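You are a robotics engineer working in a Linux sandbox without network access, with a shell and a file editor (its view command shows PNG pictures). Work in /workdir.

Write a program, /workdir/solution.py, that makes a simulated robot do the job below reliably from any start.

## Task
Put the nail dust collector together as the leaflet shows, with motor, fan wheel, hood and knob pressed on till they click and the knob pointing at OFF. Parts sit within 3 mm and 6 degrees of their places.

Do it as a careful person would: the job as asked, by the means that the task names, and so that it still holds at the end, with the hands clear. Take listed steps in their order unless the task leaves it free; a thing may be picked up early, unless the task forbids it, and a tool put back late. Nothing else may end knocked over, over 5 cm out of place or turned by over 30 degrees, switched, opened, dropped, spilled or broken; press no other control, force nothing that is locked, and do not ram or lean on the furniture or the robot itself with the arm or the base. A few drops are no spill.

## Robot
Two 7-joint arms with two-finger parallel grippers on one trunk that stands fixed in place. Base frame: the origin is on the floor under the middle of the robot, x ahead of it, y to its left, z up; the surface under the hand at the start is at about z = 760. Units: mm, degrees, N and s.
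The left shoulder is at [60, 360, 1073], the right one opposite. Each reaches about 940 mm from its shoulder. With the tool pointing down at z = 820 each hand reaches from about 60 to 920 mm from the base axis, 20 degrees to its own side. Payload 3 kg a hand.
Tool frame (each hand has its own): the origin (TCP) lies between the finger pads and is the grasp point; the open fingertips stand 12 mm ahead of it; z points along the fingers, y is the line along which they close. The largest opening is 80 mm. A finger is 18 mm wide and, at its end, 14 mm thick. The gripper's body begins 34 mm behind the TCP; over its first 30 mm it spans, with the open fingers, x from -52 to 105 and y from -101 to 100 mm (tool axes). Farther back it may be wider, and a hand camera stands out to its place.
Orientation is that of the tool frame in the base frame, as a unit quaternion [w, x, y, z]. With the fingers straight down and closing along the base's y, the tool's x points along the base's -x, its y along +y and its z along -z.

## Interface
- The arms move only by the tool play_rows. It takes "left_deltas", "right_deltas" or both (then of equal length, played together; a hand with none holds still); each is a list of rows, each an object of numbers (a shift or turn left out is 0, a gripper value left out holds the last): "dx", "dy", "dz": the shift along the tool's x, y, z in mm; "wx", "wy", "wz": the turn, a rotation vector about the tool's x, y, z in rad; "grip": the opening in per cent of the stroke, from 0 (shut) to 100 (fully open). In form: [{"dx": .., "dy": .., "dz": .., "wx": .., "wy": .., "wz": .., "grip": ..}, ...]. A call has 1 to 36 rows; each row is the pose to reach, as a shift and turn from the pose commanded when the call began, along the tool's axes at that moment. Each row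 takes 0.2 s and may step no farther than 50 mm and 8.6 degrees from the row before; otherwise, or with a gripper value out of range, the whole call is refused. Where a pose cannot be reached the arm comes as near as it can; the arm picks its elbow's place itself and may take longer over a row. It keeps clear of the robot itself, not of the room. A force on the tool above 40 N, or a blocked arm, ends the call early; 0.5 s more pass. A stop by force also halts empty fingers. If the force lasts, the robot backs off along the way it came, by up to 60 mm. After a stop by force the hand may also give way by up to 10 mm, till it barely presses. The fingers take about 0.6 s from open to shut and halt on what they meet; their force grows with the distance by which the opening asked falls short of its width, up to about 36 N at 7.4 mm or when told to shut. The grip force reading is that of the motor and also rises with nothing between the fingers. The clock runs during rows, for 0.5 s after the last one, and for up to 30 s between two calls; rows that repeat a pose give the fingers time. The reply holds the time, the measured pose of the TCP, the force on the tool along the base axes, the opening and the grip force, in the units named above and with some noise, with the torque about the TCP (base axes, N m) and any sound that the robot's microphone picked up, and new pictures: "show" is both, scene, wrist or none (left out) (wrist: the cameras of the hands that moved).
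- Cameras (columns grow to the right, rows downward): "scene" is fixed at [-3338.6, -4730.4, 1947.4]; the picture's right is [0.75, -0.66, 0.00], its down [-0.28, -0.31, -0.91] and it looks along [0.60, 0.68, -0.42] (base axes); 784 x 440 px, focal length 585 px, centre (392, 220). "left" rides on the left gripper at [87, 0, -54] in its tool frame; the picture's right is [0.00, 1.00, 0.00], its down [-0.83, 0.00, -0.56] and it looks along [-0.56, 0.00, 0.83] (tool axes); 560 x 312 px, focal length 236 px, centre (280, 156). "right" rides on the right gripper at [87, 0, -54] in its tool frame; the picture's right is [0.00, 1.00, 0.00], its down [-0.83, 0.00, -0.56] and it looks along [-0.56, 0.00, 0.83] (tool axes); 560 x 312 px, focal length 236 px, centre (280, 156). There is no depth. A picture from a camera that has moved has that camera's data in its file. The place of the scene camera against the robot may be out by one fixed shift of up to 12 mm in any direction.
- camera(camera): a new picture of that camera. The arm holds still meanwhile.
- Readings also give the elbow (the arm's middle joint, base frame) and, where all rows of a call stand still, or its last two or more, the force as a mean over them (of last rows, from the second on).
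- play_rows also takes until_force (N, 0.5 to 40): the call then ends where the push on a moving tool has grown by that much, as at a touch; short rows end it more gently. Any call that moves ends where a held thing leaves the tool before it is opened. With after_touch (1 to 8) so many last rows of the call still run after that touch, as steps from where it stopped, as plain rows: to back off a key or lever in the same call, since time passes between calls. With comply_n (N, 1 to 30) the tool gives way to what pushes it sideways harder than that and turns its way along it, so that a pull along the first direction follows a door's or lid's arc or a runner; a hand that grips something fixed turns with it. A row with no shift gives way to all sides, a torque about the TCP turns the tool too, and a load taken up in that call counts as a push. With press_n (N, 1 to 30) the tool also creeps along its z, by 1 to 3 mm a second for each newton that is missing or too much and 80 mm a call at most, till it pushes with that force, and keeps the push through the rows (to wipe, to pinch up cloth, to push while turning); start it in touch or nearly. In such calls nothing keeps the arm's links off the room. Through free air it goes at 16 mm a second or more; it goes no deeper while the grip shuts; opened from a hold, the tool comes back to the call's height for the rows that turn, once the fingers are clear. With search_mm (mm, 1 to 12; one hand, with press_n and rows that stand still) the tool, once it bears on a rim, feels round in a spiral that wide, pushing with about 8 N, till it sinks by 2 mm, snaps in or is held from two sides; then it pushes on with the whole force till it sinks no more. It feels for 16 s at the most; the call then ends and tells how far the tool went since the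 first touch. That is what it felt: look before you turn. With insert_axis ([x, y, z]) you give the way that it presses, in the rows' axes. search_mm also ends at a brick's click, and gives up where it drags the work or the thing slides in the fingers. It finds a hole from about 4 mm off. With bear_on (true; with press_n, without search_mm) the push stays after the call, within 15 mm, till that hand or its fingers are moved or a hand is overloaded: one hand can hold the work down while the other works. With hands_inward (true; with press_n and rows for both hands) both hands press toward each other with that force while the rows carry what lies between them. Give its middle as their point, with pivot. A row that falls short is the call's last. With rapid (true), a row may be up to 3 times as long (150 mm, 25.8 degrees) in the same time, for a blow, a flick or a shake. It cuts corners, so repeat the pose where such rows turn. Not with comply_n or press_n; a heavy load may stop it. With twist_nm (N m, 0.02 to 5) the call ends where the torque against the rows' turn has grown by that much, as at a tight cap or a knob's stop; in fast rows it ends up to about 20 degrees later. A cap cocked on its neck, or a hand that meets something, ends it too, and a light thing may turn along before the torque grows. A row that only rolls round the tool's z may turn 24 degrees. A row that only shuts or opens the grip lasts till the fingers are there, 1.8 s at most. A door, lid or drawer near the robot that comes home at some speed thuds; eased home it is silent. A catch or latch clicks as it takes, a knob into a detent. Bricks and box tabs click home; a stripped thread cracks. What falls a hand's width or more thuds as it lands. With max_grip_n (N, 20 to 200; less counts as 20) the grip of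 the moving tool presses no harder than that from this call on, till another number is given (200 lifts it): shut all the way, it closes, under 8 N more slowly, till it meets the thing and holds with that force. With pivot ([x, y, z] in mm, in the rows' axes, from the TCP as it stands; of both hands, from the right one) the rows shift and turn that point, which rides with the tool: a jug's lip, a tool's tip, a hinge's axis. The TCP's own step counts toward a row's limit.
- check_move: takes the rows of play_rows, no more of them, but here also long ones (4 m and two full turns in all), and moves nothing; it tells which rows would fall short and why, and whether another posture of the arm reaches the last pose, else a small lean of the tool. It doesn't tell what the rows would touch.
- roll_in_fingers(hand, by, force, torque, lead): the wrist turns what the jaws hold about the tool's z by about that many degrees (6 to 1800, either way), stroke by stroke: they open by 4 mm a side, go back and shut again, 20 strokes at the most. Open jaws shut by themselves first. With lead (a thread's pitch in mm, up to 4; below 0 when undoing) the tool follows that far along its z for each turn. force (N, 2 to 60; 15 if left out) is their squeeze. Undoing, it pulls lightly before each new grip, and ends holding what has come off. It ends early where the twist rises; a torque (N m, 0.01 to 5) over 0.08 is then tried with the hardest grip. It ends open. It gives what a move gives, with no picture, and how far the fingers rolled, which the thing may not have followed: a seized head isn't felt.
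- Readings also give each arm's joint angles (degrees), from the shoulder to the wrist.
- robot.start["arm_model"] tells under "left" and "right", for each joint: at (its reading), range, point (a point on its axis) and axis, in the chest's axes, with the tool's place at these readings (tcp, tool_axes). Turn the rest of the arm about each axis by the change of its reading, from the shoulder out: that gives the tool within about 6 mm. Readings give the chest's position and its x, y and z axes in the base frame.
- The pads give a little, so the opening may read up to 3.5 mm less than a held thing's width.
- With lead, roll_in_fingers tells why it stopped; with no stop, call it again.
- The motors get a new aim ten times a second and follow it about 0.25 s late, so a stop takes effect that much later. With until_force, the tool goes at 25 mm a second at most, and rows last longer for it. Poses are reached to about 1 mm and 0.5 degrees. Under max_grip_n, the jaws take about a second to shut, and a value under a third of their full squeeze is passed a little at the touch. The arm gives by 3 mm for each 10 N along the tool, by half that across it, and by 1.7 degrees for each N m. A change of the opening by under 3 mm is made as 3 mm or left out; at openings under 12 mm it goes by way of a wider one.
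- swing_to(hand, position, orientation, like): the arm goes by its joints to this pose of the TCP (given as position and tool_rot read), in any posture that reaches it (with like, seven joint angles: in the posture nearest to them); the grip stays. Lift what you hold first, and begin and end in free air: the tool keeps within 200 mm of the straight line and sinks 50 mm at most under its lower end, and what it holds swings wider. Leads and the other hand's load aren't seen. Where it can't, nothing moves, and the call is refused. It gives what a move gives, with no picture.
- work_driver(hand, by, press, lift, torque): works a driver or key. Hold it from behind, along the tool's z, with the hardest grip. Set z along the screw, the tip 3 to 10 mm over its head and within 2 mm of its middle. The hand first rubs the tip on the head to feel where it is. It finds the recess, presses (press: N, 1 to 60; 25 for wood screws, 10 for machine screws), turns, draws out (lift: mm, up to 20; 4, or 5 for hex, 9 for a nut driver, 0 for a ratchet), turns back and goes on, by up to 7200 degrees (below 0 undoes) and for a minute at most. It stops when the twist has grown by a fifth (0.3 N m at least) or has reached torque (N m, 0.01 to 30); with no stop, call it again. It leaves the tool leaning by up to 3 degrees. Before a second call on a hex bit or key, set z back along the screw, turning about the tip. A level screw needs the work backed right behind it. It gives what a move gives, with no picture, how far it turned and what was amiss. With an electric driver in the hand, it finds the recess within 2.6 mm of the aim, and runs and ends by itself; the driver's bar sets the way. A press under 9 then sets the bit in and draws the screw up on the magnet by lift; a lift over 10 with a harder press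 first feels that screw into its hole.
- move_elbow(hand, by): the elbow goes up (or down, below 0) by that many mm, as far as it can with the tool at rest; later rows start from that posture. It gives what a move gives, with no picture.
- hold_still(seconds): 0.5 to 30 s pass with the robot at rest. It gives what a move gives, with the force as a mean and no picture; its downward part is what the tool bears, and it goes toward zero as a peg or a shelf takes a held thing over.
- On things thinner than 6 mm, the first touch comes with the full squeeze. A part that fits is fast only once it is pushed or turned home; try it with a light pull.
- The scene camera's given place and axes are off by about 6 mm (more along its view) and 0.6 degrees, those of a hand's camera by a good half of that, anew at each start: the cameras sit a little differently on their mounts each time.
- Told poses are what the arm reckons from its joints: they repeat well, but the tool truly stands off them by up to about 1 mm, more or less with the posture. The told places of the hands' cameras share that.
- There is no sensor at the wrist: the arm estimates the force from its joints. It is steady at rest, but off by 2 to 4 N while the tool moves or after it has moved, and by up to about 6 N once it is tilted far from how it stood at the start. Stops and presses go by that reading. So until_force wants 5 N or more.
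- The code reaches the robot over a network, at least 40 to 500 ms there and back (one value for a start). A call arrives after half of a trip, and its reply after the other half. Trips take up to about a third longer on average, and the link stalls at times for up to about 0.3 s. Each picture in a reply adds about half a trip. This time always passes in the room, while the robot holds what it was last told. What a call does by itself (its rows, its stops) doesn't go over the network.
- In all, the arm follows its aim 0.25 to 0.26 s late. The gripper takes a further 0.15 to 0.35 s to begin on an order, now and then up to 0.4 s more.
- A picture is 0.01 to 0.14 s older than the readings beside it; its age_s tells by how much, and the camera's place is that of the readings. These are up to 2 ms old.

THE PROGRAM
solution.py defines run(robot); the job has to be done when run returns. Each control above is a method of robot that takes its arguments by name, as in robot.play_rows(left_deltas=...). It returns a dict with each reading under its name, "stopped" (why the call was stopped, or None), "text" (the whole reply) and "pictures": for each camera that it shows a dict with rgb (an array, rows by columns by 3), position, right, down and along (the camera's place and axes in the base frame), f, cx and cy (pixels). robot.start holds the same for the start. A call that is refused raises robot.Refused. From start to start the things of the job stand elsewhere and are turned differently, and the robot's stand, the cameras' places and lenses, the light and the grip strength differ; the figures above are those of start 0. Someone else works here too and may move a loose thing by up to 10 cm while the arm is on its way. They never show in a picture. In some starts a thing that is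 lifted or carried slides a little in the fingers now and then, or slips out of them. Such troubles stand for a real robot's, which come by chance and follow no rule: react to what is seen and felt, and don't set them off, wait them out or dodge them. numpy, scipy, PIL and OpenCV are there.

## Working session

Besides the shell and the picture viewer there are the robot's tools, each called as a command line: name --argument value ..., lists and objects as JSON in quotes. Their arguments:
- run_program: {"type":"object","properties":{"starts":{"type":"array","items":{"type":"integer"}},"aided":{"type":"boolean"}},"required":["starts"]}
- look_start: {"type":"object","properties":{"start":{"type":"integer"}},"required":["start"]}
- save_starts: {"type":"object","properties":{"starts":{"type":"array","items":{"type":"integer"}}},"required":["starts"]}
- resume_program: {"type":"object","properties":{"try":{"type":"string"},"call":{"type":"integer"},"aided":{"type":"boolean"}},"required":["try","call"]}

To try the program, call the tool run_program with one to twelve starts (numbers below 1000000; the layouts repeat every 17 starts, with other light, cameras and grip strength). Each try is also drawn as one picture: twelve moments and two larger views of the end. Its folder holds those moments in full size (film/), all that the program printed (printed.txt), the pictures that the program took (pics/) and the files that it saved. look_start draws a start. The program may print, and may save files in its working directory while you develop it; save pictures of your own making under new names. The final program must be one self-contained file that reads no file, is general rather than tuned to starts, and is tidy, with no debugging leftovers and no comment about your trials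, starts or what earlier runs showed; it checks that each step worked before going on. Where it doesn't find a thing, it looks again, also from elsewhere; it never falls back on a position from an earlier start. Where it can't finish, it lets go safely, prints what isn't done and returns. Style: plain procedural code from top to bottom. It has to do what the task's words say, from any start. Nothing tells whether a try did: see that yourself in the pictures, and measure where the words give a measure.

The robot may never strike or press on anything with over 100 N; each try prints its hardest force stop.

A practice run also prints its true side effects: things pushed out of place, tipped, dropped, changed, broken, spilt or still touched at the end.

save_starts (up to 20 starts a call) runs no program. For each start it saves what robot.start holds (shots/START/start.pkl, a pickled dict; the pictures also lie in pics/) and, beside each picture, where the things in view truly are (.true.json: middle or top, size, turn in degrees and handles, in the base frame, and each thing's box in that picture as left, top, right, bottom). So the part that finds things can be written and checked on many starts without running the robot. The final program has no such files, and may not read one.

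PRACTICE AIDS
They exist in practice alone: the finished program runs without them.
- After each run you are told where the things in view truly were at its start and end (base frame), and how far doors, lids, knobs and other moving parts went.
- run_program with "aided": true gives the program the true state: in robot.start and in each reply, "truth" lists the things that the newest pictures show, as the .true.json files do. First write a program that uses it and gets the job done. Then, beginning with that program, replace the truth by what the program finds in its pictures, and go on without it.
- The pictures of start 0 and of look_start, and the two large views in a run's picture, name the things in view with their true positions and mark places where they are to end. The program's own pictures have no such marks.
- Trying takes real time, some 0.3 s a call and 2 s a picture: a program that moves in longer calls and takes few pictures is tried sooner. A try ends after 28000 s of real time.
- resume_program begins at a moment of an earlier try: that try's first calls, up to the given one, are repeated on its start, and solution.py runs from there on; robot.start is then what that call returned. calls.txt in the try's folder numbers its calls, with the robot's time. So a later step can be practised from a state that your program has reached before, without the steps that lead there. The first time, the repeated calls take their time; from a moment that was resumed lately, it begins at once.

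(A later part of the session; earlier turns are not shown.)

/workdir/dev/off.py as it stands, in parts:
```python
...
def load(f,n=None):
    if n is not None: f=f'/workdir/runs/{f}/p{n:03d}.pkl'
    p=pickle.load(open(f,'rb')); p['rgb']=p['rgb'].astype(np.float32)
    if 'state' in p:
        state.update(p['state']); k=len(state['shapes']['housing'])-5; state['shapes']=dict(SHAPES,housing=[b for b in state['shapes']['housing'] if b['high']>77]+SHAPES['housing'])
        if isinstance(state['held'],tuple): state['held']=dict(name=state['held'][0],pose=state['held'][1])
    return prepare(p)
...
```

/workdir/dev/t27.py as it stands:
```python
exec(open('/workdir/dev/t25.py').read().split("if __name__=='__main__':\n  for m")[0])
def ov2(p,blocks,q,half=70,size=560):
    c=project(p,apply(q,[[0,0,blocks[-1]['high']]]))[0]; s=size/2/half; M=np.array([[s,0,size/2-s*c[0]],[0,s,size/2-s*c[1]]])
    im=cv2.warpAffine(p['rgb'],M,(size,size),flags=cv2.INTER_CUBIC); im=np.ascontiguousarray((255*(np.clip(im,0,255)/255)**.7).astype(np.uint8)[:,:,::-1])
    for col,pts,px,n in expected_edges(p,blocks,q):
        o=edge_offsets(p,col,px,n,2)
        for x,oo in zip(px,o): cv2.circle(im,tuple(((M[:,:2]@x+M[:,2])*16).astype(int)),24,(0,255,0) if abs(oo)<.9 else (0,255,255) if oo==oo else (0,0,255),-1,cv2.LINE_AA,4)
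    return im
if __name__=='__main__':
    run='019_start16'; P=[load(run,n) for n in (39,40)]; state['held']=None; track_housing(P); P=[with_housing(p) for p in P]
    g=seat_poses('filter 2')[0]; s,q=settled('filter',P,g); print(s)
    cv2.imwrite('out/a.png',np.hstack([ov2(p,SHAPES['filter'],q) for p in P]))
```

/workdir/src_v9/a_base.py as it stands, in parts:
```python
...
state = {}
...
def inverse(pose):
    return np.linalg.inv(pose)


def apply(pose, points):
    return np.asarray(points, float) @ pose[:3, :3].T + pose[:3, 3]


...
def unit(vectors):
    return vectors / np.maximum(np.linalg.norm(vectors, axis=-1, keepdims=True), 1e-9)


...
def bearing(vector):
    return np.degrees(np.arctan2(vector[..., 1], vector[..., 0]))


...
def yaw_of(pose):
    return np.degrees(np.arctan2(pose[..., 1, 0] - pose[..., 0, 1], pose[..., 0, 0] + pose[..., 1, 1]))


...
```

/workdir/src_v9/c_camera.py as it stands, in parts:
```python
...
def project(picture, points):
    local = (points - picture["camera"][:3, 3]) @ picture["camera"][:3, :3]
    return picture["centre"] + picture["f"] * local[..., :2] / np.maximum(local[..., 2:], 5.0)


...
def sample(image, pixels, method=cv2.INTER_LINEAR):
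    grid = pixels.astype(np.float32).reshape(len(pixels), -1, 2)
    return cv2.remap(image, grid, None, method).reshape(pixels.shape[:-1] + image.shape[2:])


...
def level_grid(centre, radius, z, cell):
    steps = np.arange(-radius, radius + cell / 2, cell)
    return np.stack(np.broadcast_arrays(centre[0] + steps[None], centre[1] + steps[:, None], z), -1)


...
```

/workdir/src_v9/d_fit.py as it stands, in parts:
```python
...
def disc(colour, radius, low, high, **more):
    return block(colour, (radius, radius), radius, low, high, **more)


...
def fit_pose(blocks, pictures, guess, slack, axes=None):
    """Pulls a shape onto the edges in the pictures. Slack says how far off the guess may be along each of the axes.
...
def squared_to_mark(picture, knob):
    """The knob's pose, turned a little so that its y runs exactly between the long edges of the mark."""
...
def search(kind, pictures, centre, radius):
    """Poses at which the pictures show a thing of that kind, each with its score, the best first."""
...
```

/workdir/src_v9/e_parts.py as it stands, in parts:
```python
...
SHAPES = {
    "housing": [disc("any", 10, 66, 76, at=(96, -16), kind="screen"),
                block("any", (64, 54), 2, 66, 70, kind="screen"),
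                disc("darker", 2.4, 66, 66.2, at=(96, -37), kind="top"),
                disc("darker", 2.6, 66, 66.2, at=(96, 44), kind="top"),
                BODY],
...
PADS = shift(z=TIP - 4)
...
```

```bash
cd /workdir && cat > dev/t56.py <<'EOF'
exec(open('/workdir/dev/t27.py').read().split("if __name__=='__main__':\n    run")[0])
import re
def knob_pics():
    for f in sorted(glob.glob('runs/0*_start*/log.txt')):
        if int(f[5:8]) not in (20,21,35,36,39,40,42,43,44,45): continue
        L=open(f).read().split('===== knob')[-1].split('\n') if '===== knob' in open(f).read() else []
        ns=[int(re.search(r'pic(\d+)',a)[1]) for a,b in zip(L,L[1:]) if 'held moved' in b]
        if ns: yield f[5:-8],ns
def top(p,q):
    g=level_grid((0,0),15,16.4,.15); return np.clip(sample(p['rgb'],project(p,apply(q,g)),cv2.INTER_CUBIC),0,255).astype(np.uint8)[:,:,::-1]
if __name__=='__main__':
    out=[]
    for run,ns in knob_pics():
        r=[]
        for n in ns:
            p=load(run,n)
            if n==ns[0]: h=state['held']['pose']
            q=fit_pose(SHAPES['knob'],[p],p['tool']@h,(.4,.3,2,.05,.15,1),p['tool']@PADS)[0]
            r.append('%.1f/%.1f'%(yaw_of(inverse(p['tool']@h)@q),yaw_of(inverse(p['tool']@h)@squared_to_mark(p,q))))
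        e=apply(inverse(q),p['camera'][:3,3])-[0,0,16]
        out.append('%s e%.0f b%.0f %s'%(run[9:],np.degrees(np.arcsin(unit(e)[2])),bearing(e),' '.join(r)))
    print(' | '.join(out))
    ims=[]
    for n in range(51,56):
        p=load('042_start340013',n)
        if n==51: h=state['held']['pose']
        ims.append(np.vstack([ov2(p,[disc('any',1,0,16,kind='screen')],p['tool']@h,42,201),top(p,p['tool']@h)]))
    cv2.imwrite('out/a.png',np.hstack(ims))
EOF
python3 dev/t56.py
```

```text
12 e13 b-140 -0.0/-0.7 | 13 e15 b-142 0.1/1.2 | 14 e32 b-160 0.0/6.7 0.0/7.0 0.0/6.7 0.0/6.7 0.0/5.9 -0.0/19.5 0.0/19.0 | 15 e31 b179 -0.1/-0.2 | 16 e50 b-25 0.1/0.5 | 5 e15 b-139 -0.0/0.4 -0.0/-0.3 | 8 e31 b162 -0.0/-3.5 | 9 e32 b160 0.0/-0.2 | 120 e32 b-139 0.1/1.2 | 121 e26 b179 0.0/-1.4 | 122 e30 b-160 -0.0/-1.1 -0.1/-1.1 | 123 e30 b19 -0.1/-2.1 | 125 e32 b143 0.1/0.6 0.1/0.4 | 126 e30 b-138 -0.1/0.5 | 129 e46 b178 -0.1/-1.3 0.0/-0.5 | 130 e30 b-160 -0.1/-1.5 -0.0/-1.7 | 1700 e19 b140 -0.1/-1.7 | 1701 e30 b-141 0.1/0.5 | 1702 e26 b-179 0.0/-1.0 | 1703 e32 b-161 0.0/-0.5 | 1705 e15 b-141 0.1/-0.2 | 1706 e30 b139 0.1/0.2 | 1707 e29 b-139 -0.1/-1.1 | 1708 e28 b159 -0.0/-1.3 | 1709 e31 b159 -0.0/-0.2 -0.1/-0.2 | 1710 e45 b157 -0.1/-0.7 | 1711 e30 b-164 -0.0/-1.3 -0.0/-1.0 | 1712 e12 b-141 -0.0/-0.6 | 1713 e13 b-139 -0.0/0.9 0.0/-1.0 | 1714 e30 b-162 -0.1/-1.9 | 1715 e28 b180 0.0/0.0 | 1712 e11 b-141 -0.0/2.5 0.0/-4.7 0.0/4.1 0.0/39.9 0.0/10.3 | 1716 e51 b-22 0.1/0.6 0.1/0.7 -0.0/0.8 | 1721 e28 b21 -0.1/-0.2 -0.0/-0.7 | 52003 e17 b142 -0.1/0.2 -0.1/0.4 0.0/-1.0 -0.1/-0.2 | 52004 e31 b-138 0.0/0.1 0.0/0.3 0.0/0.6 -0.1/0.2 0.2/-0.3 | 52005 e46 b-141 -0.2/0.5 -0.1/0.2 | 52006 e33 b-161 0.1/2.5 0.0/2.2 | 52007 e32 b-140 0.1/0.4 0.0/0.1 | 52008 e12 b-140 0.1/-2.0 0.1/-0.6 0.0/-1.6 0.0/1.7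 -0.0/0.7 | 340006 e29 b139 0.1/0.2 0.0/0.5 0.0/0.5 | 340007 e31 b-139 -0.1/0.5 -0.1/0.1 | 340008 e31 b161 -0.0/-0.5 -0.1/-0.4 | 340009 e27 b158 0.0/-0.9 -0.0/-1.2 | 340010 e44 b159 -0.1/-0.7 -0.1/-0.7 -0.1/-0.9 | 340011 e31 b-160 -0.0/-0.8 -0.1/-0.3 | 340012 e15 b-139 -0.0/-2.0 -0.1/-1.0 | 340013 e13 b-140 -0.0/0.5 -0.1/-3.7 0.0/1.2 0.0/-0.5 0.0/1.9
```

View /workdir/out/a.png

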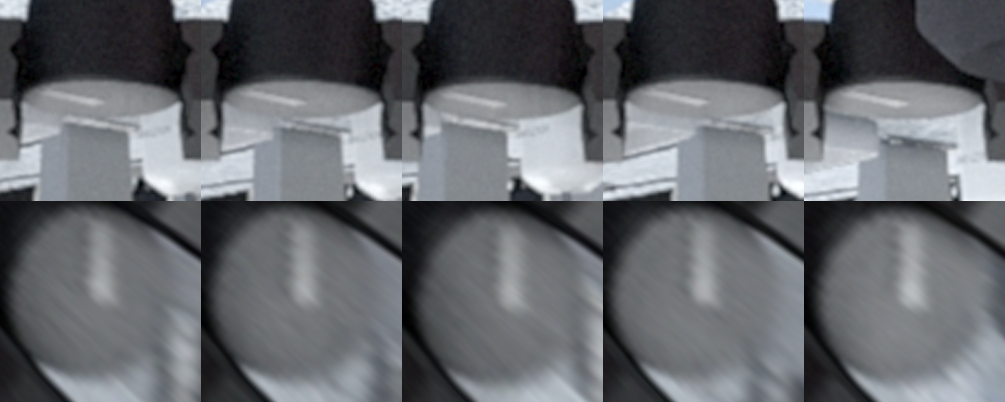

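```bash
cd /workdir; wc -l src/*.py; grep -n "squared_to_mark\|def held_pose\|has_turned" src/*.py; cat dev/t56.py
```

```text
  121 src/a_base.py
  168 src/b_motion.py
  208 src/c_camera.py
  360 src/d_fit.py
  129 src/e_parts.py
  311 src/f_find.py
  180 src/g_plan.py
  302 src/h_task.py
 1779 total
src/d_fit.py:305:def squared_to_mark(picture, knob):
src/h_task.py:60:def held_pose(held, picture):
src/h_task.py:76:        turned = yaw_of(inverse(pose) @ squared_to_mark(picture, pose))
src/h_task.py:156:def has_turned(hand):
src/h_task.py:170:    if name == "knob" and attempt < 2 and has_turned(hand):
exec(open('/workdir/dev/t27.py').read().split("if __name__=='__main__':\n    run")[0])
import re
def knob_pics():
    for f in sorted(glob.glob('runs/0*_start*/log.txt')):
        if int(f[5:8]) not in (20,21,35,36,39,40,42,43,44,45): continue
        L=open(f).read().split('===== knob')[-1].split('\n') if '===== knob' in open(f).read() else []
        ns=[int(re.search(r'pic(\d+)',a)[1]) for a,b in zip(L,L[1:]) if 'held moved' in b]
        if ns: yield f[5:-8],ns
def top(p,q):
    g=level_grid((0,0),15,16.4,.15); return np.clip(sample(p['rgb'],project(p,apply(q,g)),cv2.INTER_CUBIC),0,255).astype(np.uint8)[:,:,::-1]
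if __name__=='__main__':
    out=[]
    for run,ns in knob_pics():
        r=[]
        for n in ns:
            p=load(run,n)
            if n==ns[0]: h=state['held']['pose']
            q=fit_pose(SHAPES['knob'],[p],p['tool']@h,(.4,.3,2,.05,.15,1),p['tool']@PADS)[0]
            r.append('%.1f/%.1f'%(yaw_of(inverse(p['tool']@h)@q),yaw_of(inverse(p['tool']@h)@squared_to_mark(p,q))))
        e=apply(inverse(q),p['camera'][:3,3])-[0,0,16]
        out.append('%s e%.0f b%.0f %s'%(run[9:],np.degrees(np.arcsin(unit(e)[2])),bearing(e),' '.join(r)))
    print(' | '.join(out))
    ims=[]
    for n in range(51,56):
        p=load('042_start340013',n)
        if n==51: h=state['held']['pose']
        ims.append(np.vstack([ov2(p,[disc('any',1,0,16,kind='screen')],p['tool']@h,42,201),top(p,p['tool']@h)]))
    cv2.imwrite('out/a.png',np.hstack(ims))
```

```bash
cd /workdir; cat src/h_task.py
```

```text
# ---------------------------------------------------------------- handling the parts

def part_pose(hand):
    return tool_pose(hand) @ state["held"]["pose"]


def tool_for(pose):
    """The tool pose that puts the held part there."""
    return pose @ inverse(state["held"]["pose"])


def still_held(hand):
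    """Tells whether a part is in the fingers; if it has left them, notes where to look for it."""
    held = state["held"]
    if held and abs(reading(hand, "width") - held["style"]["width"]) > min(held["style"]["width"] / 2, 8):
        state["poses"][held["name"]] = part_pose(hand)
        state.update(held=None, fallen=True)
        set_opening(hand, held["style"]["open"])
    return bool(state["held"])


def let_go(hand):
    held = state["held"]
    state["poses"][held["name"]] = part_pose(hand)
    state["held"] = None
    set_opening(hand, max(held["style"]["release"], reading(hand, "width") + 3.2))
    move(hand, shift(z=22) @ tool_pose(hand), step=8)
    rise(hand)


def pick_up(name, plan):
    """Takes a part as planned, after a last look that it is still there; tells whether it is in the hand."""
    hand, style, pose = plan["hand"], plan["style"], state["poses"][name]
    tool = pose @ plan["grip"]
    hover = shift(*26 * unit(UP - tool[2, 1] * tool[:3, 1])) @ tool
    work_with(hand)
    set_opening(hand, max(style["open"], 50 * stands_free(pose)))
    if approach(hand, hover):
        picture = with_housing(take_picture(hand))
        seen, edges = fit_pose(SHAPES[kind_of(name)], [picture], pose,
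                               (3, 3, 0.01, 0.001, 0.001, 3), shift(*pose[:3, 3]))
        if stands_free(pose) and (edges[0] < 0.35 or distance(seen, pose) > 3):
            return False
        set_opening(hand, style["open"])
        move(hand, tool, step=4, until_force=7)
    rims = rim_points(name, inverse(plan["grip"]))
    overlap = TIP - rims[np.abs(rims[:, 0]) < 10, 2].min(initial=TIP)
    if distance(tool_pose(hand), tool) > np.clip(overlap - 7, 2.5, 6):
        state["blocked"].append(tool)
        rise(hand)
        return False
    grasp(hand)
    miss = apply(inverse(tool_pose(hand)) @ tool, TIP * UP) - TIP * UP
    state["held"] = {"name": name, "style": style, "pose": shift(miss[0], 0, miss[2]) @ inverse(plan["grip"])}
    still_held(hand)
    move(hand, shift(z=26) @ tool, step=10)
    return still_held(hand)


def held_pose(held, picture):
    """Where the picture shows the held part, which may have slid down, swung, or lined up with the pads."""
    kind, before, tool = kind_of(held["name"]), held["pose"], picture["tool"]
    loose = angle_between(lined_up(before), before) > 2
    fits = []
    for slide, swing, evened in itertools.product((0, 4, 8, 12), (0, 8, -8, 18, -18), (0, 0.5, 1) if loose else (0,)):
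        guess = shift(z=-slide) @ tool @ nudged(lined_up(before, evened), (0, 0, 0, 0, swing, 0), PADS)
        slack = (0.4, 1.5 if loose else 0.3, 2,
                 2 if loose else 0.05, 4 if swing else 0.15, 1 if SYMMETRY[kind] else 0.01)
        pose, edges = fit_pose(SHAPES[kind], [picture], guess, slack, tool @ PADS)
        shown = min(edge_count(kind, picture, pose) / edge_count(kind, picture, tool @ before), 1)
        fits.append((edges[0] * shown - 0.006 * slide - 0.15 * bool(swing), pose))
    pose = best_of(fits)[1]
    if kind in ROUND and held["style"] is not GRIPS[kind]:
        pose = pose @ turn(z=-yaw_of(inverse(tool @ before) @ pose))
    elif kind == "knob":
        turned = yaw_of(inverse(pose) @ squared_to_mark(picture, pose))
        pose = pose @ turn(z=turned * ramp(abs(turned), 0, 4))
    return inverse(tool) @ pose


def look_at_held(hand):
    """Takes a picture and notes how the part sits in the fingers; gives the picture with the part masked."""
    held, picture = state["held"], take_picture(hand)
    held["pose"] = held_pose(held, picture)
    return without_held(picture)


def carry_over(hand, goals, lift):
    """Brings the held part over the handiest of these poses; gives that one, or None if it didn't get there."""
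    name = state["held"]["name"]
    costs = pose_costs(hand, tool_for(goals), state["held"]["style"]["release"], name, allowance=5)
    costs += [0.5 * (angle_between(goal, part_pose(hand)) > 8) for goal in goals]
    goal = goals[costs.argmin()]
    if not np.isfinite(costs.min()):
        return None
    hang = max(tool_for(pose)[2, 3] - lowest_point(name, pose) for pose in (goal, part_pose(hand)))
    height = max(shape["high"] for shape in state["shapes"]["housing"]) + 14 + hang
    arrived = travel(hand, shift(z=lift) @ tool_for(goal), max(height, 115))
    return goal if still_held(hand) and arrived else None


def set_down(hand, spot=None):
    """Lays the held part down at a spot, or where it came from, or failing both where the hand is."""
    name = state["held"]["name"]
    look_at_held(hand)
    for goal in (spot, state["poses"][name]):
        if goal is not None and still_held(hand) and carry_over(hand, goal[None], 28) is not None:
            look_at_held(hand)
            move(hand, shift(z=16) @ tool_for(goal), step=4, until_force=12)
            break
    if still_held(hand):
        way = state["desk"] - 2 - lowest_point(name, part_pose(hand))
        move(hand, shift(z=way) @ tool_pose(hand), step=2, until_force=6)
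    if still_held(hand):
        let_go(hand)


def line_up(hand, name):
    """Holds the part over its seat as one picture shows both; gives the pose to lower it to, or None."""
    gap, looked_past = state["held"]["style"]["gap"], False
    for _ in range(6):
        goal = carry_over(hand, seat_poses(name, gap), LINE_UP_HEIGHT - SEATS[name][2] - gap)
        if goal is None:
            return None
        before = state["poses"]["housing"]
        if track_housing([look_at_held(hand)]) or looked_past:
            goal = state["poses"]["housing"] @ inverse(before) @ goal
            if np.hypot(*(goal - part_pose(hand))[:2, 3]) < 1.5 and angle_between(goal, part_pose(hand)) < 2:
                return goal
        else:
            move(hand, in_free_air(hand, shift(*before[:3, :3] @ [0, 70, 20]) @ tool_pose(hand)))
            looked_past = still_held(hand) and track_housing([without_held(take_picture(hand))])
            if not looked_past:
                return None
    return None


def push(hand, home):
    """Presses down step by step, giving way sideways, till it clicks or won't go; then eases off.

    The full force is kept for the last millimetres before the tool's home pose, so that nothing shoots in.
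    """
    start, idle, commanded = tool_pose(hand), reading(hand, "wrist_force"), np.zeros(3)
    for _ in range(20):
        load = reading(hand, "wrist_force") - idle
        missing = (PRESS_FORCE if (tool_pose(hand) - home)[2, 3] < 5 else GUIDE_FORCE) - np.linalg.norm(load)
        if state["clicked"] or missing < 1.5:
            break
        step = np.r_[np.clip(0.15 * load[:2], -1, 1), -np.clip(missing / 3.5, 0.7, 3)]
        commanded += step
        if nudge(hand, step)["stopped"]:
            return
    nudge(hand, (tool_pose(hand) - start)[:3, 3] - commanded)


def has_turned(hand):
    """Tells whether the held part has turned in the fingers since the last look."""
    return angle_between(held_pose(state["held"], take_picture(hand)), state["held"]["pose"]) > 1.5


def lower_into_seat(hand, name, goal, attempt):
    """Lowers the held part till it bears, on later attempts feeling for the seat; tells whether it went right in."""
    tool, gap = tool_for(goal), state["held"]["style"]["gap"]
    entry = shift(z=place_of("housing")[2] + ENTRY_HEIGHT[name] + 4 - goal[2, 3]) @ tool
    if move(hand, entry, step=5, until_force=7):
        touch_up(hand, entry)
        move(hand, shift(z=0 if gap else -2) @ tool, step=2, until_force=6)
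    if not still_held(hand) or (tool_pose(hand) - entry)[2, 3] > 8:
        return False
    if name == "knob" and attempt < 2 and has_turned(hand):
        return False
    if attempt > 0 and (tool_pose(hand) - tool)[2, 3] > 3:
        play(hand, [{"dz": 0.0}] * 4, press_n=10, search_mm=3, insert_axis=(-tool[2, :3]).tolist())
    if name in ROUND:
        push(hand, tool)
    return still_held(hand) and (state["clicked"] or (tool_pose(hand) - tool)[2, 3] < 3)


def handiest(name, tools, own_costs):
    """Chooses the hand and the pose for touching a part with shut fingers, and gets that hand ready."""
    costs = {hand: pose_costs(hand, tools, 0, name) + own_costs + 3 * (hand != state["working"]) for hand in HANDS}
    hand = min(HANDS, key=lambda each: costs[each].min())
    if np.isinf(costs[hand].min()):
        raise RuntimeError(f"the {name} is out of reach")
    work_with(hand)
    set_opening(hand, 0)
    return hand, tools[costs[hand].argmin()]


def drag_clear(name):
    """Sets shut fingertips on a part that leaves no room for a grip, and draws it toward more room."""
    pose, shapes = state["poses"][name], SHAPES[kind_of(name)]
    surface, size = apply(pose, np.concatenate([skin(shape)[0] for shape in shapes])), shapes[-1]["half"]
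    ways = np.array([turn(z=angle)[:3, 0] for angle in range(0, 360, 15)]) * (16 + 0.6 * size.max())
    room = np.minimum(clearance(surface + ways[:, None], name), 40).mean(1) + 40
    way = ways[np.argmax(room * (0.1 + plausible(name, np.array([shift(*each / 2) @ pose for each in ways]))))]
    middle, tools = apply(pose, shapes[-1]["high"] * UP), []
    for share in (0, 0.3, 0.6):
        place = middle + share * size.min() * unit(way)
        top = surface[np.hypot(*(surface - place).T[:2]) < 14, 2].max(initial=state["desk"] - TIP)
        tools += [shift(*place[:2], top + TIP) @ turn(z=yaw) @ FINGERS_DOWN for yaw in range(0, 360, 10)]
    hand, tool = handiest(name, np.array(tools), np.repeat([0, 1.5, 3], 36))
    if approach(hand, shift(z=8) @ tool) and not move(hand, shift(z=-15) @ tool, step=2, until_force=6):
        here = tool_pose(hand)
        play(hand, [row_to(here, shift(*max(share, 0) * way) @ here) for share in np.linspace(-0.5, 1, 36)], press_n=9)
    rise(hand)
    state.update(fallen=True, blocked=[])


def move_part(name):
    """Picks a part up and puts it in its seat, or lays it down for a better grip."""
    plan = plan_move(name)
    if plan["cost"] > REGRIP_COST and tilt_of(state["poses"][name]) > 25:
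        plan = min([plan, *righting_plans(name)], key=lambda each: each["cost"])
    if np.isinf(plan["cost"]) or plan["risk"] > MAX_RISK * (1 - len(state["blocked"]) / 3):
        drag_clear(name)
        return
    hand = plan["hand"]
    if not pick_up(name, plan):
        return
    for attempt in range(4 if plan["spot"] is None else 0):
        goal = line_up(hand, name)
        if goal is not None and lower_into_seat(hand, name, goal, attempt):
            let_go(hand)
            state["poses"][name] = shift(z=-plan["style"]["gap"]) @ goal
        if goal is None or not still_held(hand):
            break
    if still_held(hand):
        set_down(hand, plan["spot"])
        state["fallen"] |= not stands_free(state["poses"][name])
        if plan["spot"] is None:
            measure_housing(hand)


def press_home(name):
    """Presses on a part's middle with shut fingertips till it clicks."""
    grips, grip_costs = grip_choices(PLAIN_GRIP | {"at": (0, 0, PRESS_HEIGHT[name]), "open": 0})
    seat = seat_poses(name)[0]
    hand, tool = handiest(name, seat @ grips, grip_costs)
    if approach(hand, shift(z=14 + place_of(name)[2] - seat[2, 3]) @ tool):
        move(hand, shift(z=-3) @ tool, step=2, until_force=6)
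        push(hand, tool)
    rise(hand)


def note_fitted(name):
    """From now on the part counts as a piece of the housing."""
    del state["poses"][name]
    x, y, z = SEATS[name]
    for shape in SHAPES[kind_of(name)]:
        if shape["high"] + z > WELL[2]:
            piece = block("any", shape["half"], shape["radius"], max(shape["low"] + z, BODY["high"]), shape["high"] + z,
                          at=shape["at"] + (x, y), kind="screen")
            state["shapes"]["housing"] = [piece] + state["shapes"]["housing"]


def looking_hand(name):
    """The hand that has just handled a part, or else the one that will take it."""
    if not stands_free(state["poses"][name]):
        return state["working"]
    plan = plan_move(name)
    return plan["hand"] if np.isfinite(plan["cost"]) else nearer_hand(place_of(name))


def install(name):
    """Looks and acts in turn till a part has clicked home or, if it has no catch, is seen in its place."""
    state.update(clicked=False, blocked=[])
    presses = 0
    for _ in range(14):
        measure(looking_hand(name), name)
        if in_seat(name, state["poses"][name]) and name not in PRESS_HEIGHT:
            return
        if not in_seat(name, state["poses"][name]) or presses == 2:
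            move_part(name)
            presses = 0
        if in_seat(name, state["poses"][name]) and name in PRESS_HEIGHT and not state["clicked"]:
            press_home(name)
            presses += 1
        if state["clicked"]:
            return
    raise RuntimeError(f"the {name} won't go into its place")


def run(robot):
    chest, chest_axes = np.array(robot.start["chest position"]), np.array(robot.start["chest axes"])
    state.update(robot=robot, readings=dict(robot.start), desk=NOMINAL_DESK, mount={}, balance={}, poses={},
                 shapes=dict(SHAPES), held=None, clicked=False, fallen=False, blocked=[], working="right",
                 shoulder={hand: chest + robot.start["arm_model"][hand]["point"][0] @ chest_axes for hand in HANDS})
    to_do = list(SEATS)
    try:
        survey()
        while to_do:
            if to_do[:2] == ["filter 1", "filter 2"]:
                to_do[:2] = order_filters()
            install(to_do[0])
            note_fitted(to_do[0])
            print(f"Fitted the {to_do.pop(0)}.")
    except (RuntimeError, ValueError, cv2.error, robot.Refused) as trouble:
        print(f"Stopped: {trouble}. Not fitted: {', '.join(to_do)}.")
        if still_held(state["working"]):
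            set_down(state["working"])
    park(state["working"])
```

```bash
cd /workdir; cat src/a_base.py src/b_motion.py
```

```text
"""Assembles the nail dust collector: motor, fan wheel, guard, two filters, hood, knob.

Lengths are in mm, angles in degrees, forces in N. A pose is a 4x4 matrix in the base frame.
"""
import contextlib
import itertools

import cv2
import numpy as np
from scipy.optimize import least_squares
from scipy.spatial.transform import Rotation

HANDS = ("left", "right")
SIDE = {"left": 1, "right": -1}
UP = np.array([0.0, 0.0, 1.0])
FINGERS_DOWN = np.diag([-1.0, 1.0, -1.0, 1.0])
ROW_KEYS = ("dx", "dy", "dz", "wx", "wy", "wz")

# The arms and hands.
UPPER_ARM = 327.0
FOREARM = 393.0
WRIST_BEHIND_TCP = 207.0
WRIST_ASIDE = 88.0
MIN_STRETCH = 235.0
MAX_STRETCH = 706.0
MAX_ROLL = 166.0
USUAL_POSTURE = (0, 20, 0, 110, 0, 50, -45)
STROKE = 80.0
TIP = 12.0
FINGER_BLOCKS = ([(9, 0, 12), (9, 14, 12), (9, 0, -7), (9, 14, -7)],
                 [(9, 6, -7), (9, 14, -7), (11, 10, -25), (11, 26, -25), (11, 10, -36), (11, 27, -36)])
PAD_CORNER = np.array([8.7, 9.45, 9.5])
HAND_BODY = np.array([*itertools.product((-20, 0, 20), range(-100, 101, 20), (-34,)),
                      *itertools.product((-30, 30), range(-90, 91, 30), (-46,)),
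                      *itertools.product((-22, 0, 22), (-101, 101), (-55, -75, -95)),
                      *itertools.product((-52,), (-18, 18), (-47, -87)),
                      *itertools.product((73, 110), (-21, 21), (-50, -95))], float)

# Heights of the TCP over the desk: above the parts, and above everything on the desk.
TRAVEL_HEIGHT = 140.0
OVERVIEW_HEIGHT = 330.0
NOMINAL_DESK = 760.0

# The flattest view that is used (distance over height), and the views for calibrating a camera:
# height, roll, lean, and how far the hand stays short of the place.
MAX_SLANT = 2.2
CALIBRATION_VIEWS = ((250, 0, 0, 60), (190, 0, 22, 150), (200, 0, -15, 40),
                     (190, 70, 0, 40), (190, -70, 0, 40), (170, -150, 0, 0))

# What the program knows at the moment; filled in by run().
state = {}


# ---------------------------------------------------------------- poses

def shift(x=0.0, y=0.0, z=0.0):
    pose = np.eye(4)
    pose[:3, 3] = x, y, z
    return pose


def turn(x=0.0, y=0.0, z=0.0):
    pose = np.eye(4)
    pose[:3, :3] = cv2.Rodrigues(np.radians([x, y, z]))[0]
    return pose


def inverse(pose):
    return np.linalg.inv(pose)


def apply(pose, points):
    return np.asarray(points, float) @ pose[:3, :3].T + pose[:3, 3]


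def apply_each(poses, points):
    return points @ poses[:, :3, :3].transpose(0, 2, 1) + poses[:, None, :3, 3]


def unit(vectors):
    return vectors / np.maximum(np.linalg.norm(vectors, axis=-1, keepdims=True), 1e-9)


def wrap(angle):
    return (angle + 180.0) % 360.0 - 180.0


def ramp(values, start, end):
    return np.clip((values - start) / (end - start), 0, 1)


def bearing(vector):
    return np.degrees(np.arctan2(vector[..., 1], vector[..., 0]))


def rotation_vector(pose):
    return Rotation.from_matrix(pose[:3, :3]).as_rotvec(degrees=True)


def lean_of(pose):
    """How an upright thing leans, as a rotation vector in x and y."""
    axis = pose[:3, 2]
    return unit(np.array([-axis[1], axis[0]])) * np.degrees(np.arctan2(np.hypot(*axis[:2]), axis[2]))


def tilt_of(pose):
    return np.degrees(np.arccos(np.clip(pose[..., 2, 2], -1, 1)))


def yaw_of(pose):
    return np.degrees(np.arctan2(pose[..., 1, 0] - pose[..., 0, 1], pose[..., 0, 0] + pose[..., 1, 1]))


def distance(one, other):
    return np.linalg.norm(one[:3, 3] - other[:3, 3])


def angle_between(one, other):
    return np.linalg.norm(rotation_vector(inverse(one) @ other))


# ---------------------------------------------------------------- moving the arms

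def play(hand, rows, **options):
    reply = state["robot"].play_rows(**{hand + "_deltas": rows}, **options)
    state["readings"].update(reply)
    state["clicked"] |= any(sound in str(reply.get("heard")) for sound in ("snap", "click"))
    return reply


def reading(hand, name):
    return np.array(state["readings"][hand + "_" + name], float)


def tool_pose(hand):
    pose = shift(*reading(hand, "position"))
    pose[:3, :3] = Rotation.from_quat(np.roll(reading(hand, "tool_rot"), -1)).as_matrix()
    return pose


def azimuth(hand, position):
    return bearing(position - state["shoulder"][hand])


def wrist_place(hand, tool):
    """Where a tool pose puts the wrist: behind the TCP and off the tool's axis toward the shoulder."""
    axis = tool[..., :3, 2]
    behind = tool[..., :3, 3] - WRIST_BEHIND_TCP * axis
    return behind + WRIST_ASIDE * unit(np.cross(axis, np.cross(state["shoulder"][hand] - behind, axis)))


def stretch(hand, tool):
    return np.linalg.norm(wrist_place(hand, tool) - state["shoulder"][hand], axis=-1)


def wrist_bend(hand, tool):
    """The angle between the tool and the forearm, with the elbow up."""
    line, reach = unit(wrist_place(hand, tool) - state["shoulder"][hand]), stretch(hand, tool)[..., None]
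    fold = np.arccos(np.clip((FOREARM ** 2 + reach ** 2 - UPPER_ARM ** 2) / (2 * FOREARM * reach), -1, 1))
    forearm = line * np.cos(fold) + unit(np.cross(line, np.cross(line, UP))) * np.sin(fold)
    return np.degrees(np.arccos(np.clip((forearm * tool[..., :3, 2]).sum(-1), -1, 1)))


def middle_yaw(hand, tool):
    """The tool's yaw at which the last joint stands in the middle of its range."""
    return azimuth(hand, tool[..., :3, 3]) - 45.0 * SIDE[hand]


def wrist_roll(hand, tool):
    return wrap(yaw_of(tool @ FINGERS_DOWN) - middle_yaw(hand, tool))


def path_coordinates(hand, tool):
    """Position, lean and yaw, with the yaw unwound so that paths keep within the last joint's range."""
    return np.r_[tool[:3, 3], lean_of(tool @ FINGERS_DOWN), middle_yaw(hand, tool) + wrist_roll(hand, tool)]


def row_to(start, goal):
    step = inverse(start) @ goal
    return dict(zip(ROW_KEYS, map(float, np.r_[step[:3, 3], np.radians(rotation_vector(step))])))


def move(hand, *goals, step=30.0, **options):
    """Takes the tool through the poses on straight lines; tells whether it got there unhindered."""
    corners = [path_coordinates(hand, pose) for pose in (tool_pose(hand), *goals)]
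    path = []
    for here, there in zip(corners, corners[1:]):
        way = there - here
        count = int(max(np.linalg.norm(way[:3]) / step, np.linalg.norm(way[3:]) / 7.0)) + 1
        stops = [here + way * min(index + 1, count) / count for index in range(count + 1)]
        path += [shift(*at[:3]) @ turn(*at[3:5]) @ turn(z=at[5]) @ FINGERS_DOWN for at in stops]
    for first in range(0, len(path) - 1, 35):
        batch = path[first:first + 36]
        stopped = play(hand, [row_to(tool_pose(hand), pose) for pose in batch], **options)["stopped"]
        if stopped or distance(tool_pose(hand), batch[-1]) > 5 or angle_between(tool_pose(hand), batch[-1]) > 3:
            return False
    return True


def touch_up(hand, goal):
    """Takes out what a long move left of error."""
    if distance(tool_pose(hand), goal) > 0.4 or angle_between(tool_pose(hand), goal) > 0.4:
        move(hand, goal)


def nudge(hand, way):
    """Shifts the commanded pose by a vector in the base frame, whatever the tool bears on."""
    start = tool_pose(hand)
    return play(hand, [row_to(start, shift(*way * share) @ start) for share in (1 / 3, 2 / 3, 1, 1)])


def set_opening(hand, opening):
    if abs(opening - reading(hand, "width")) > 1:
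        play(hand, [{"grip": 100.0 * min(opening, STROKE) / STROKE}] * 3)


def grasp(hand):
    """Shuts the fingers; where their tips catch on something, again from a little higher."""
    for _ in range(3):
        if not play(hand, [{"grip": 0.0}] * 3)["stopped"]:
            return
        nudge(hand, UP)


def at_height(tool, height):
    return shift(z=state["desk"] + height - tool[2, 3]) @ tool


def in_free_air(hand, tool):
    """The nearest pose at that height which is within easy reach and lets the hand turn clear of the leaflet."""
    leaflet, roll = state["poses"].get("leaflet"), wrist_roll(hand, tool)
    for _ in range(200):
        if leaflet is not None and apply(inverse(leaflet), tool[:3, 3])[0] < 165:
            way = leaflet[:3, 0]
        elif not MIN_STRETCH + 10 < stretch(hand, tool) < MAX_STRETCH - 3:
            way = turn(z=azimuth(hand, tool[:3, 3]))[:3, 0] * np.sign(MAX_STRETCH - 3 - stretch(hand, tool))
        else:
            break
        tool = shift(*3 * way) @ tool
    return tool @ turn(z=wrap(wrist_roll(hand, tool) - roll))


def rise(hand, height=TRAVEL_HEIGHT):
    tool = tool_pose(hand)
    return tool[2, 3] > state["desk"] + height - 5 or move(hand, in_free_air(hand, at_height(tool, height)))


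def travel(hand, goal, height=TRAVEL_HEIGHT):
    """Takes the tool up, across and down to a pose."""
    if distance(tool_pose(hand), goal) < 12 and angle_between(tool_pose(hand), goal) < 12:
        return move(hand, goal)
    above = in_free_air(hand, at_height(goal, max(height, goal[2, 3] - state["desk"])))
    return rise(hand, height) and move(hand, above, goal)


def mend_posture(hand):
    """Brings back an elbow that has wandered sideways over many moves, or an arm that has folded the other way."""
    robot, tool = state["robot"], tool_pose(hand)
    if abs(reading(hand, "joint angles")[2]) > 35:
        state["readings"].update(robot.move_elbow(hand=hand, by=200))
    if abs(reading(hand, "joint angles")[2]) > 65 and rise(hand, OVERVIEW_HEIGHT):
        position, orientation = reading(hand, "position"), reading(hand, "tool_rot")
        swung = np.array([-azimuth(hand, position), 0, 0, 0, 0, 0, wrist_roll(hand, tool)])
        usual = np.array(USUAL_POSTURE) + SIDE[hand] * swung
        with contextlib.suppress(robot.Refused):
            state["readings"].update(robot.swing_to(hand=hand, position=position.tolist(),
                                                    orientation=orientation.tolist(), like=usual.tolist()))
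        move(hand, tool)


def approach(hand, goal):
    """Takes the empty hand to a pose among other things, stopping at a touch on the way down."""
    above = in_free_air(hand, at_height(goal, max(TRAVEL_HEIGHT, goal[2, 3] - state["desk"])))
    arrived = travel(hand, above)
    mend_posture(hand)
    return (arrived or travel(hand, above)) and move(hand, goal, step=5, until_force=12)


def park(hand):
    travel(hand, shift(*state["shoulder"][hand] + [320, 110 * SIDE[hand], 50]) @ FINGERS_DOWN)


def work_with(hand):
    """Gets the other arm out of this one's way."""
    if state["working"] != hand:
        park(state["working"])
        state["working"] = hand
```

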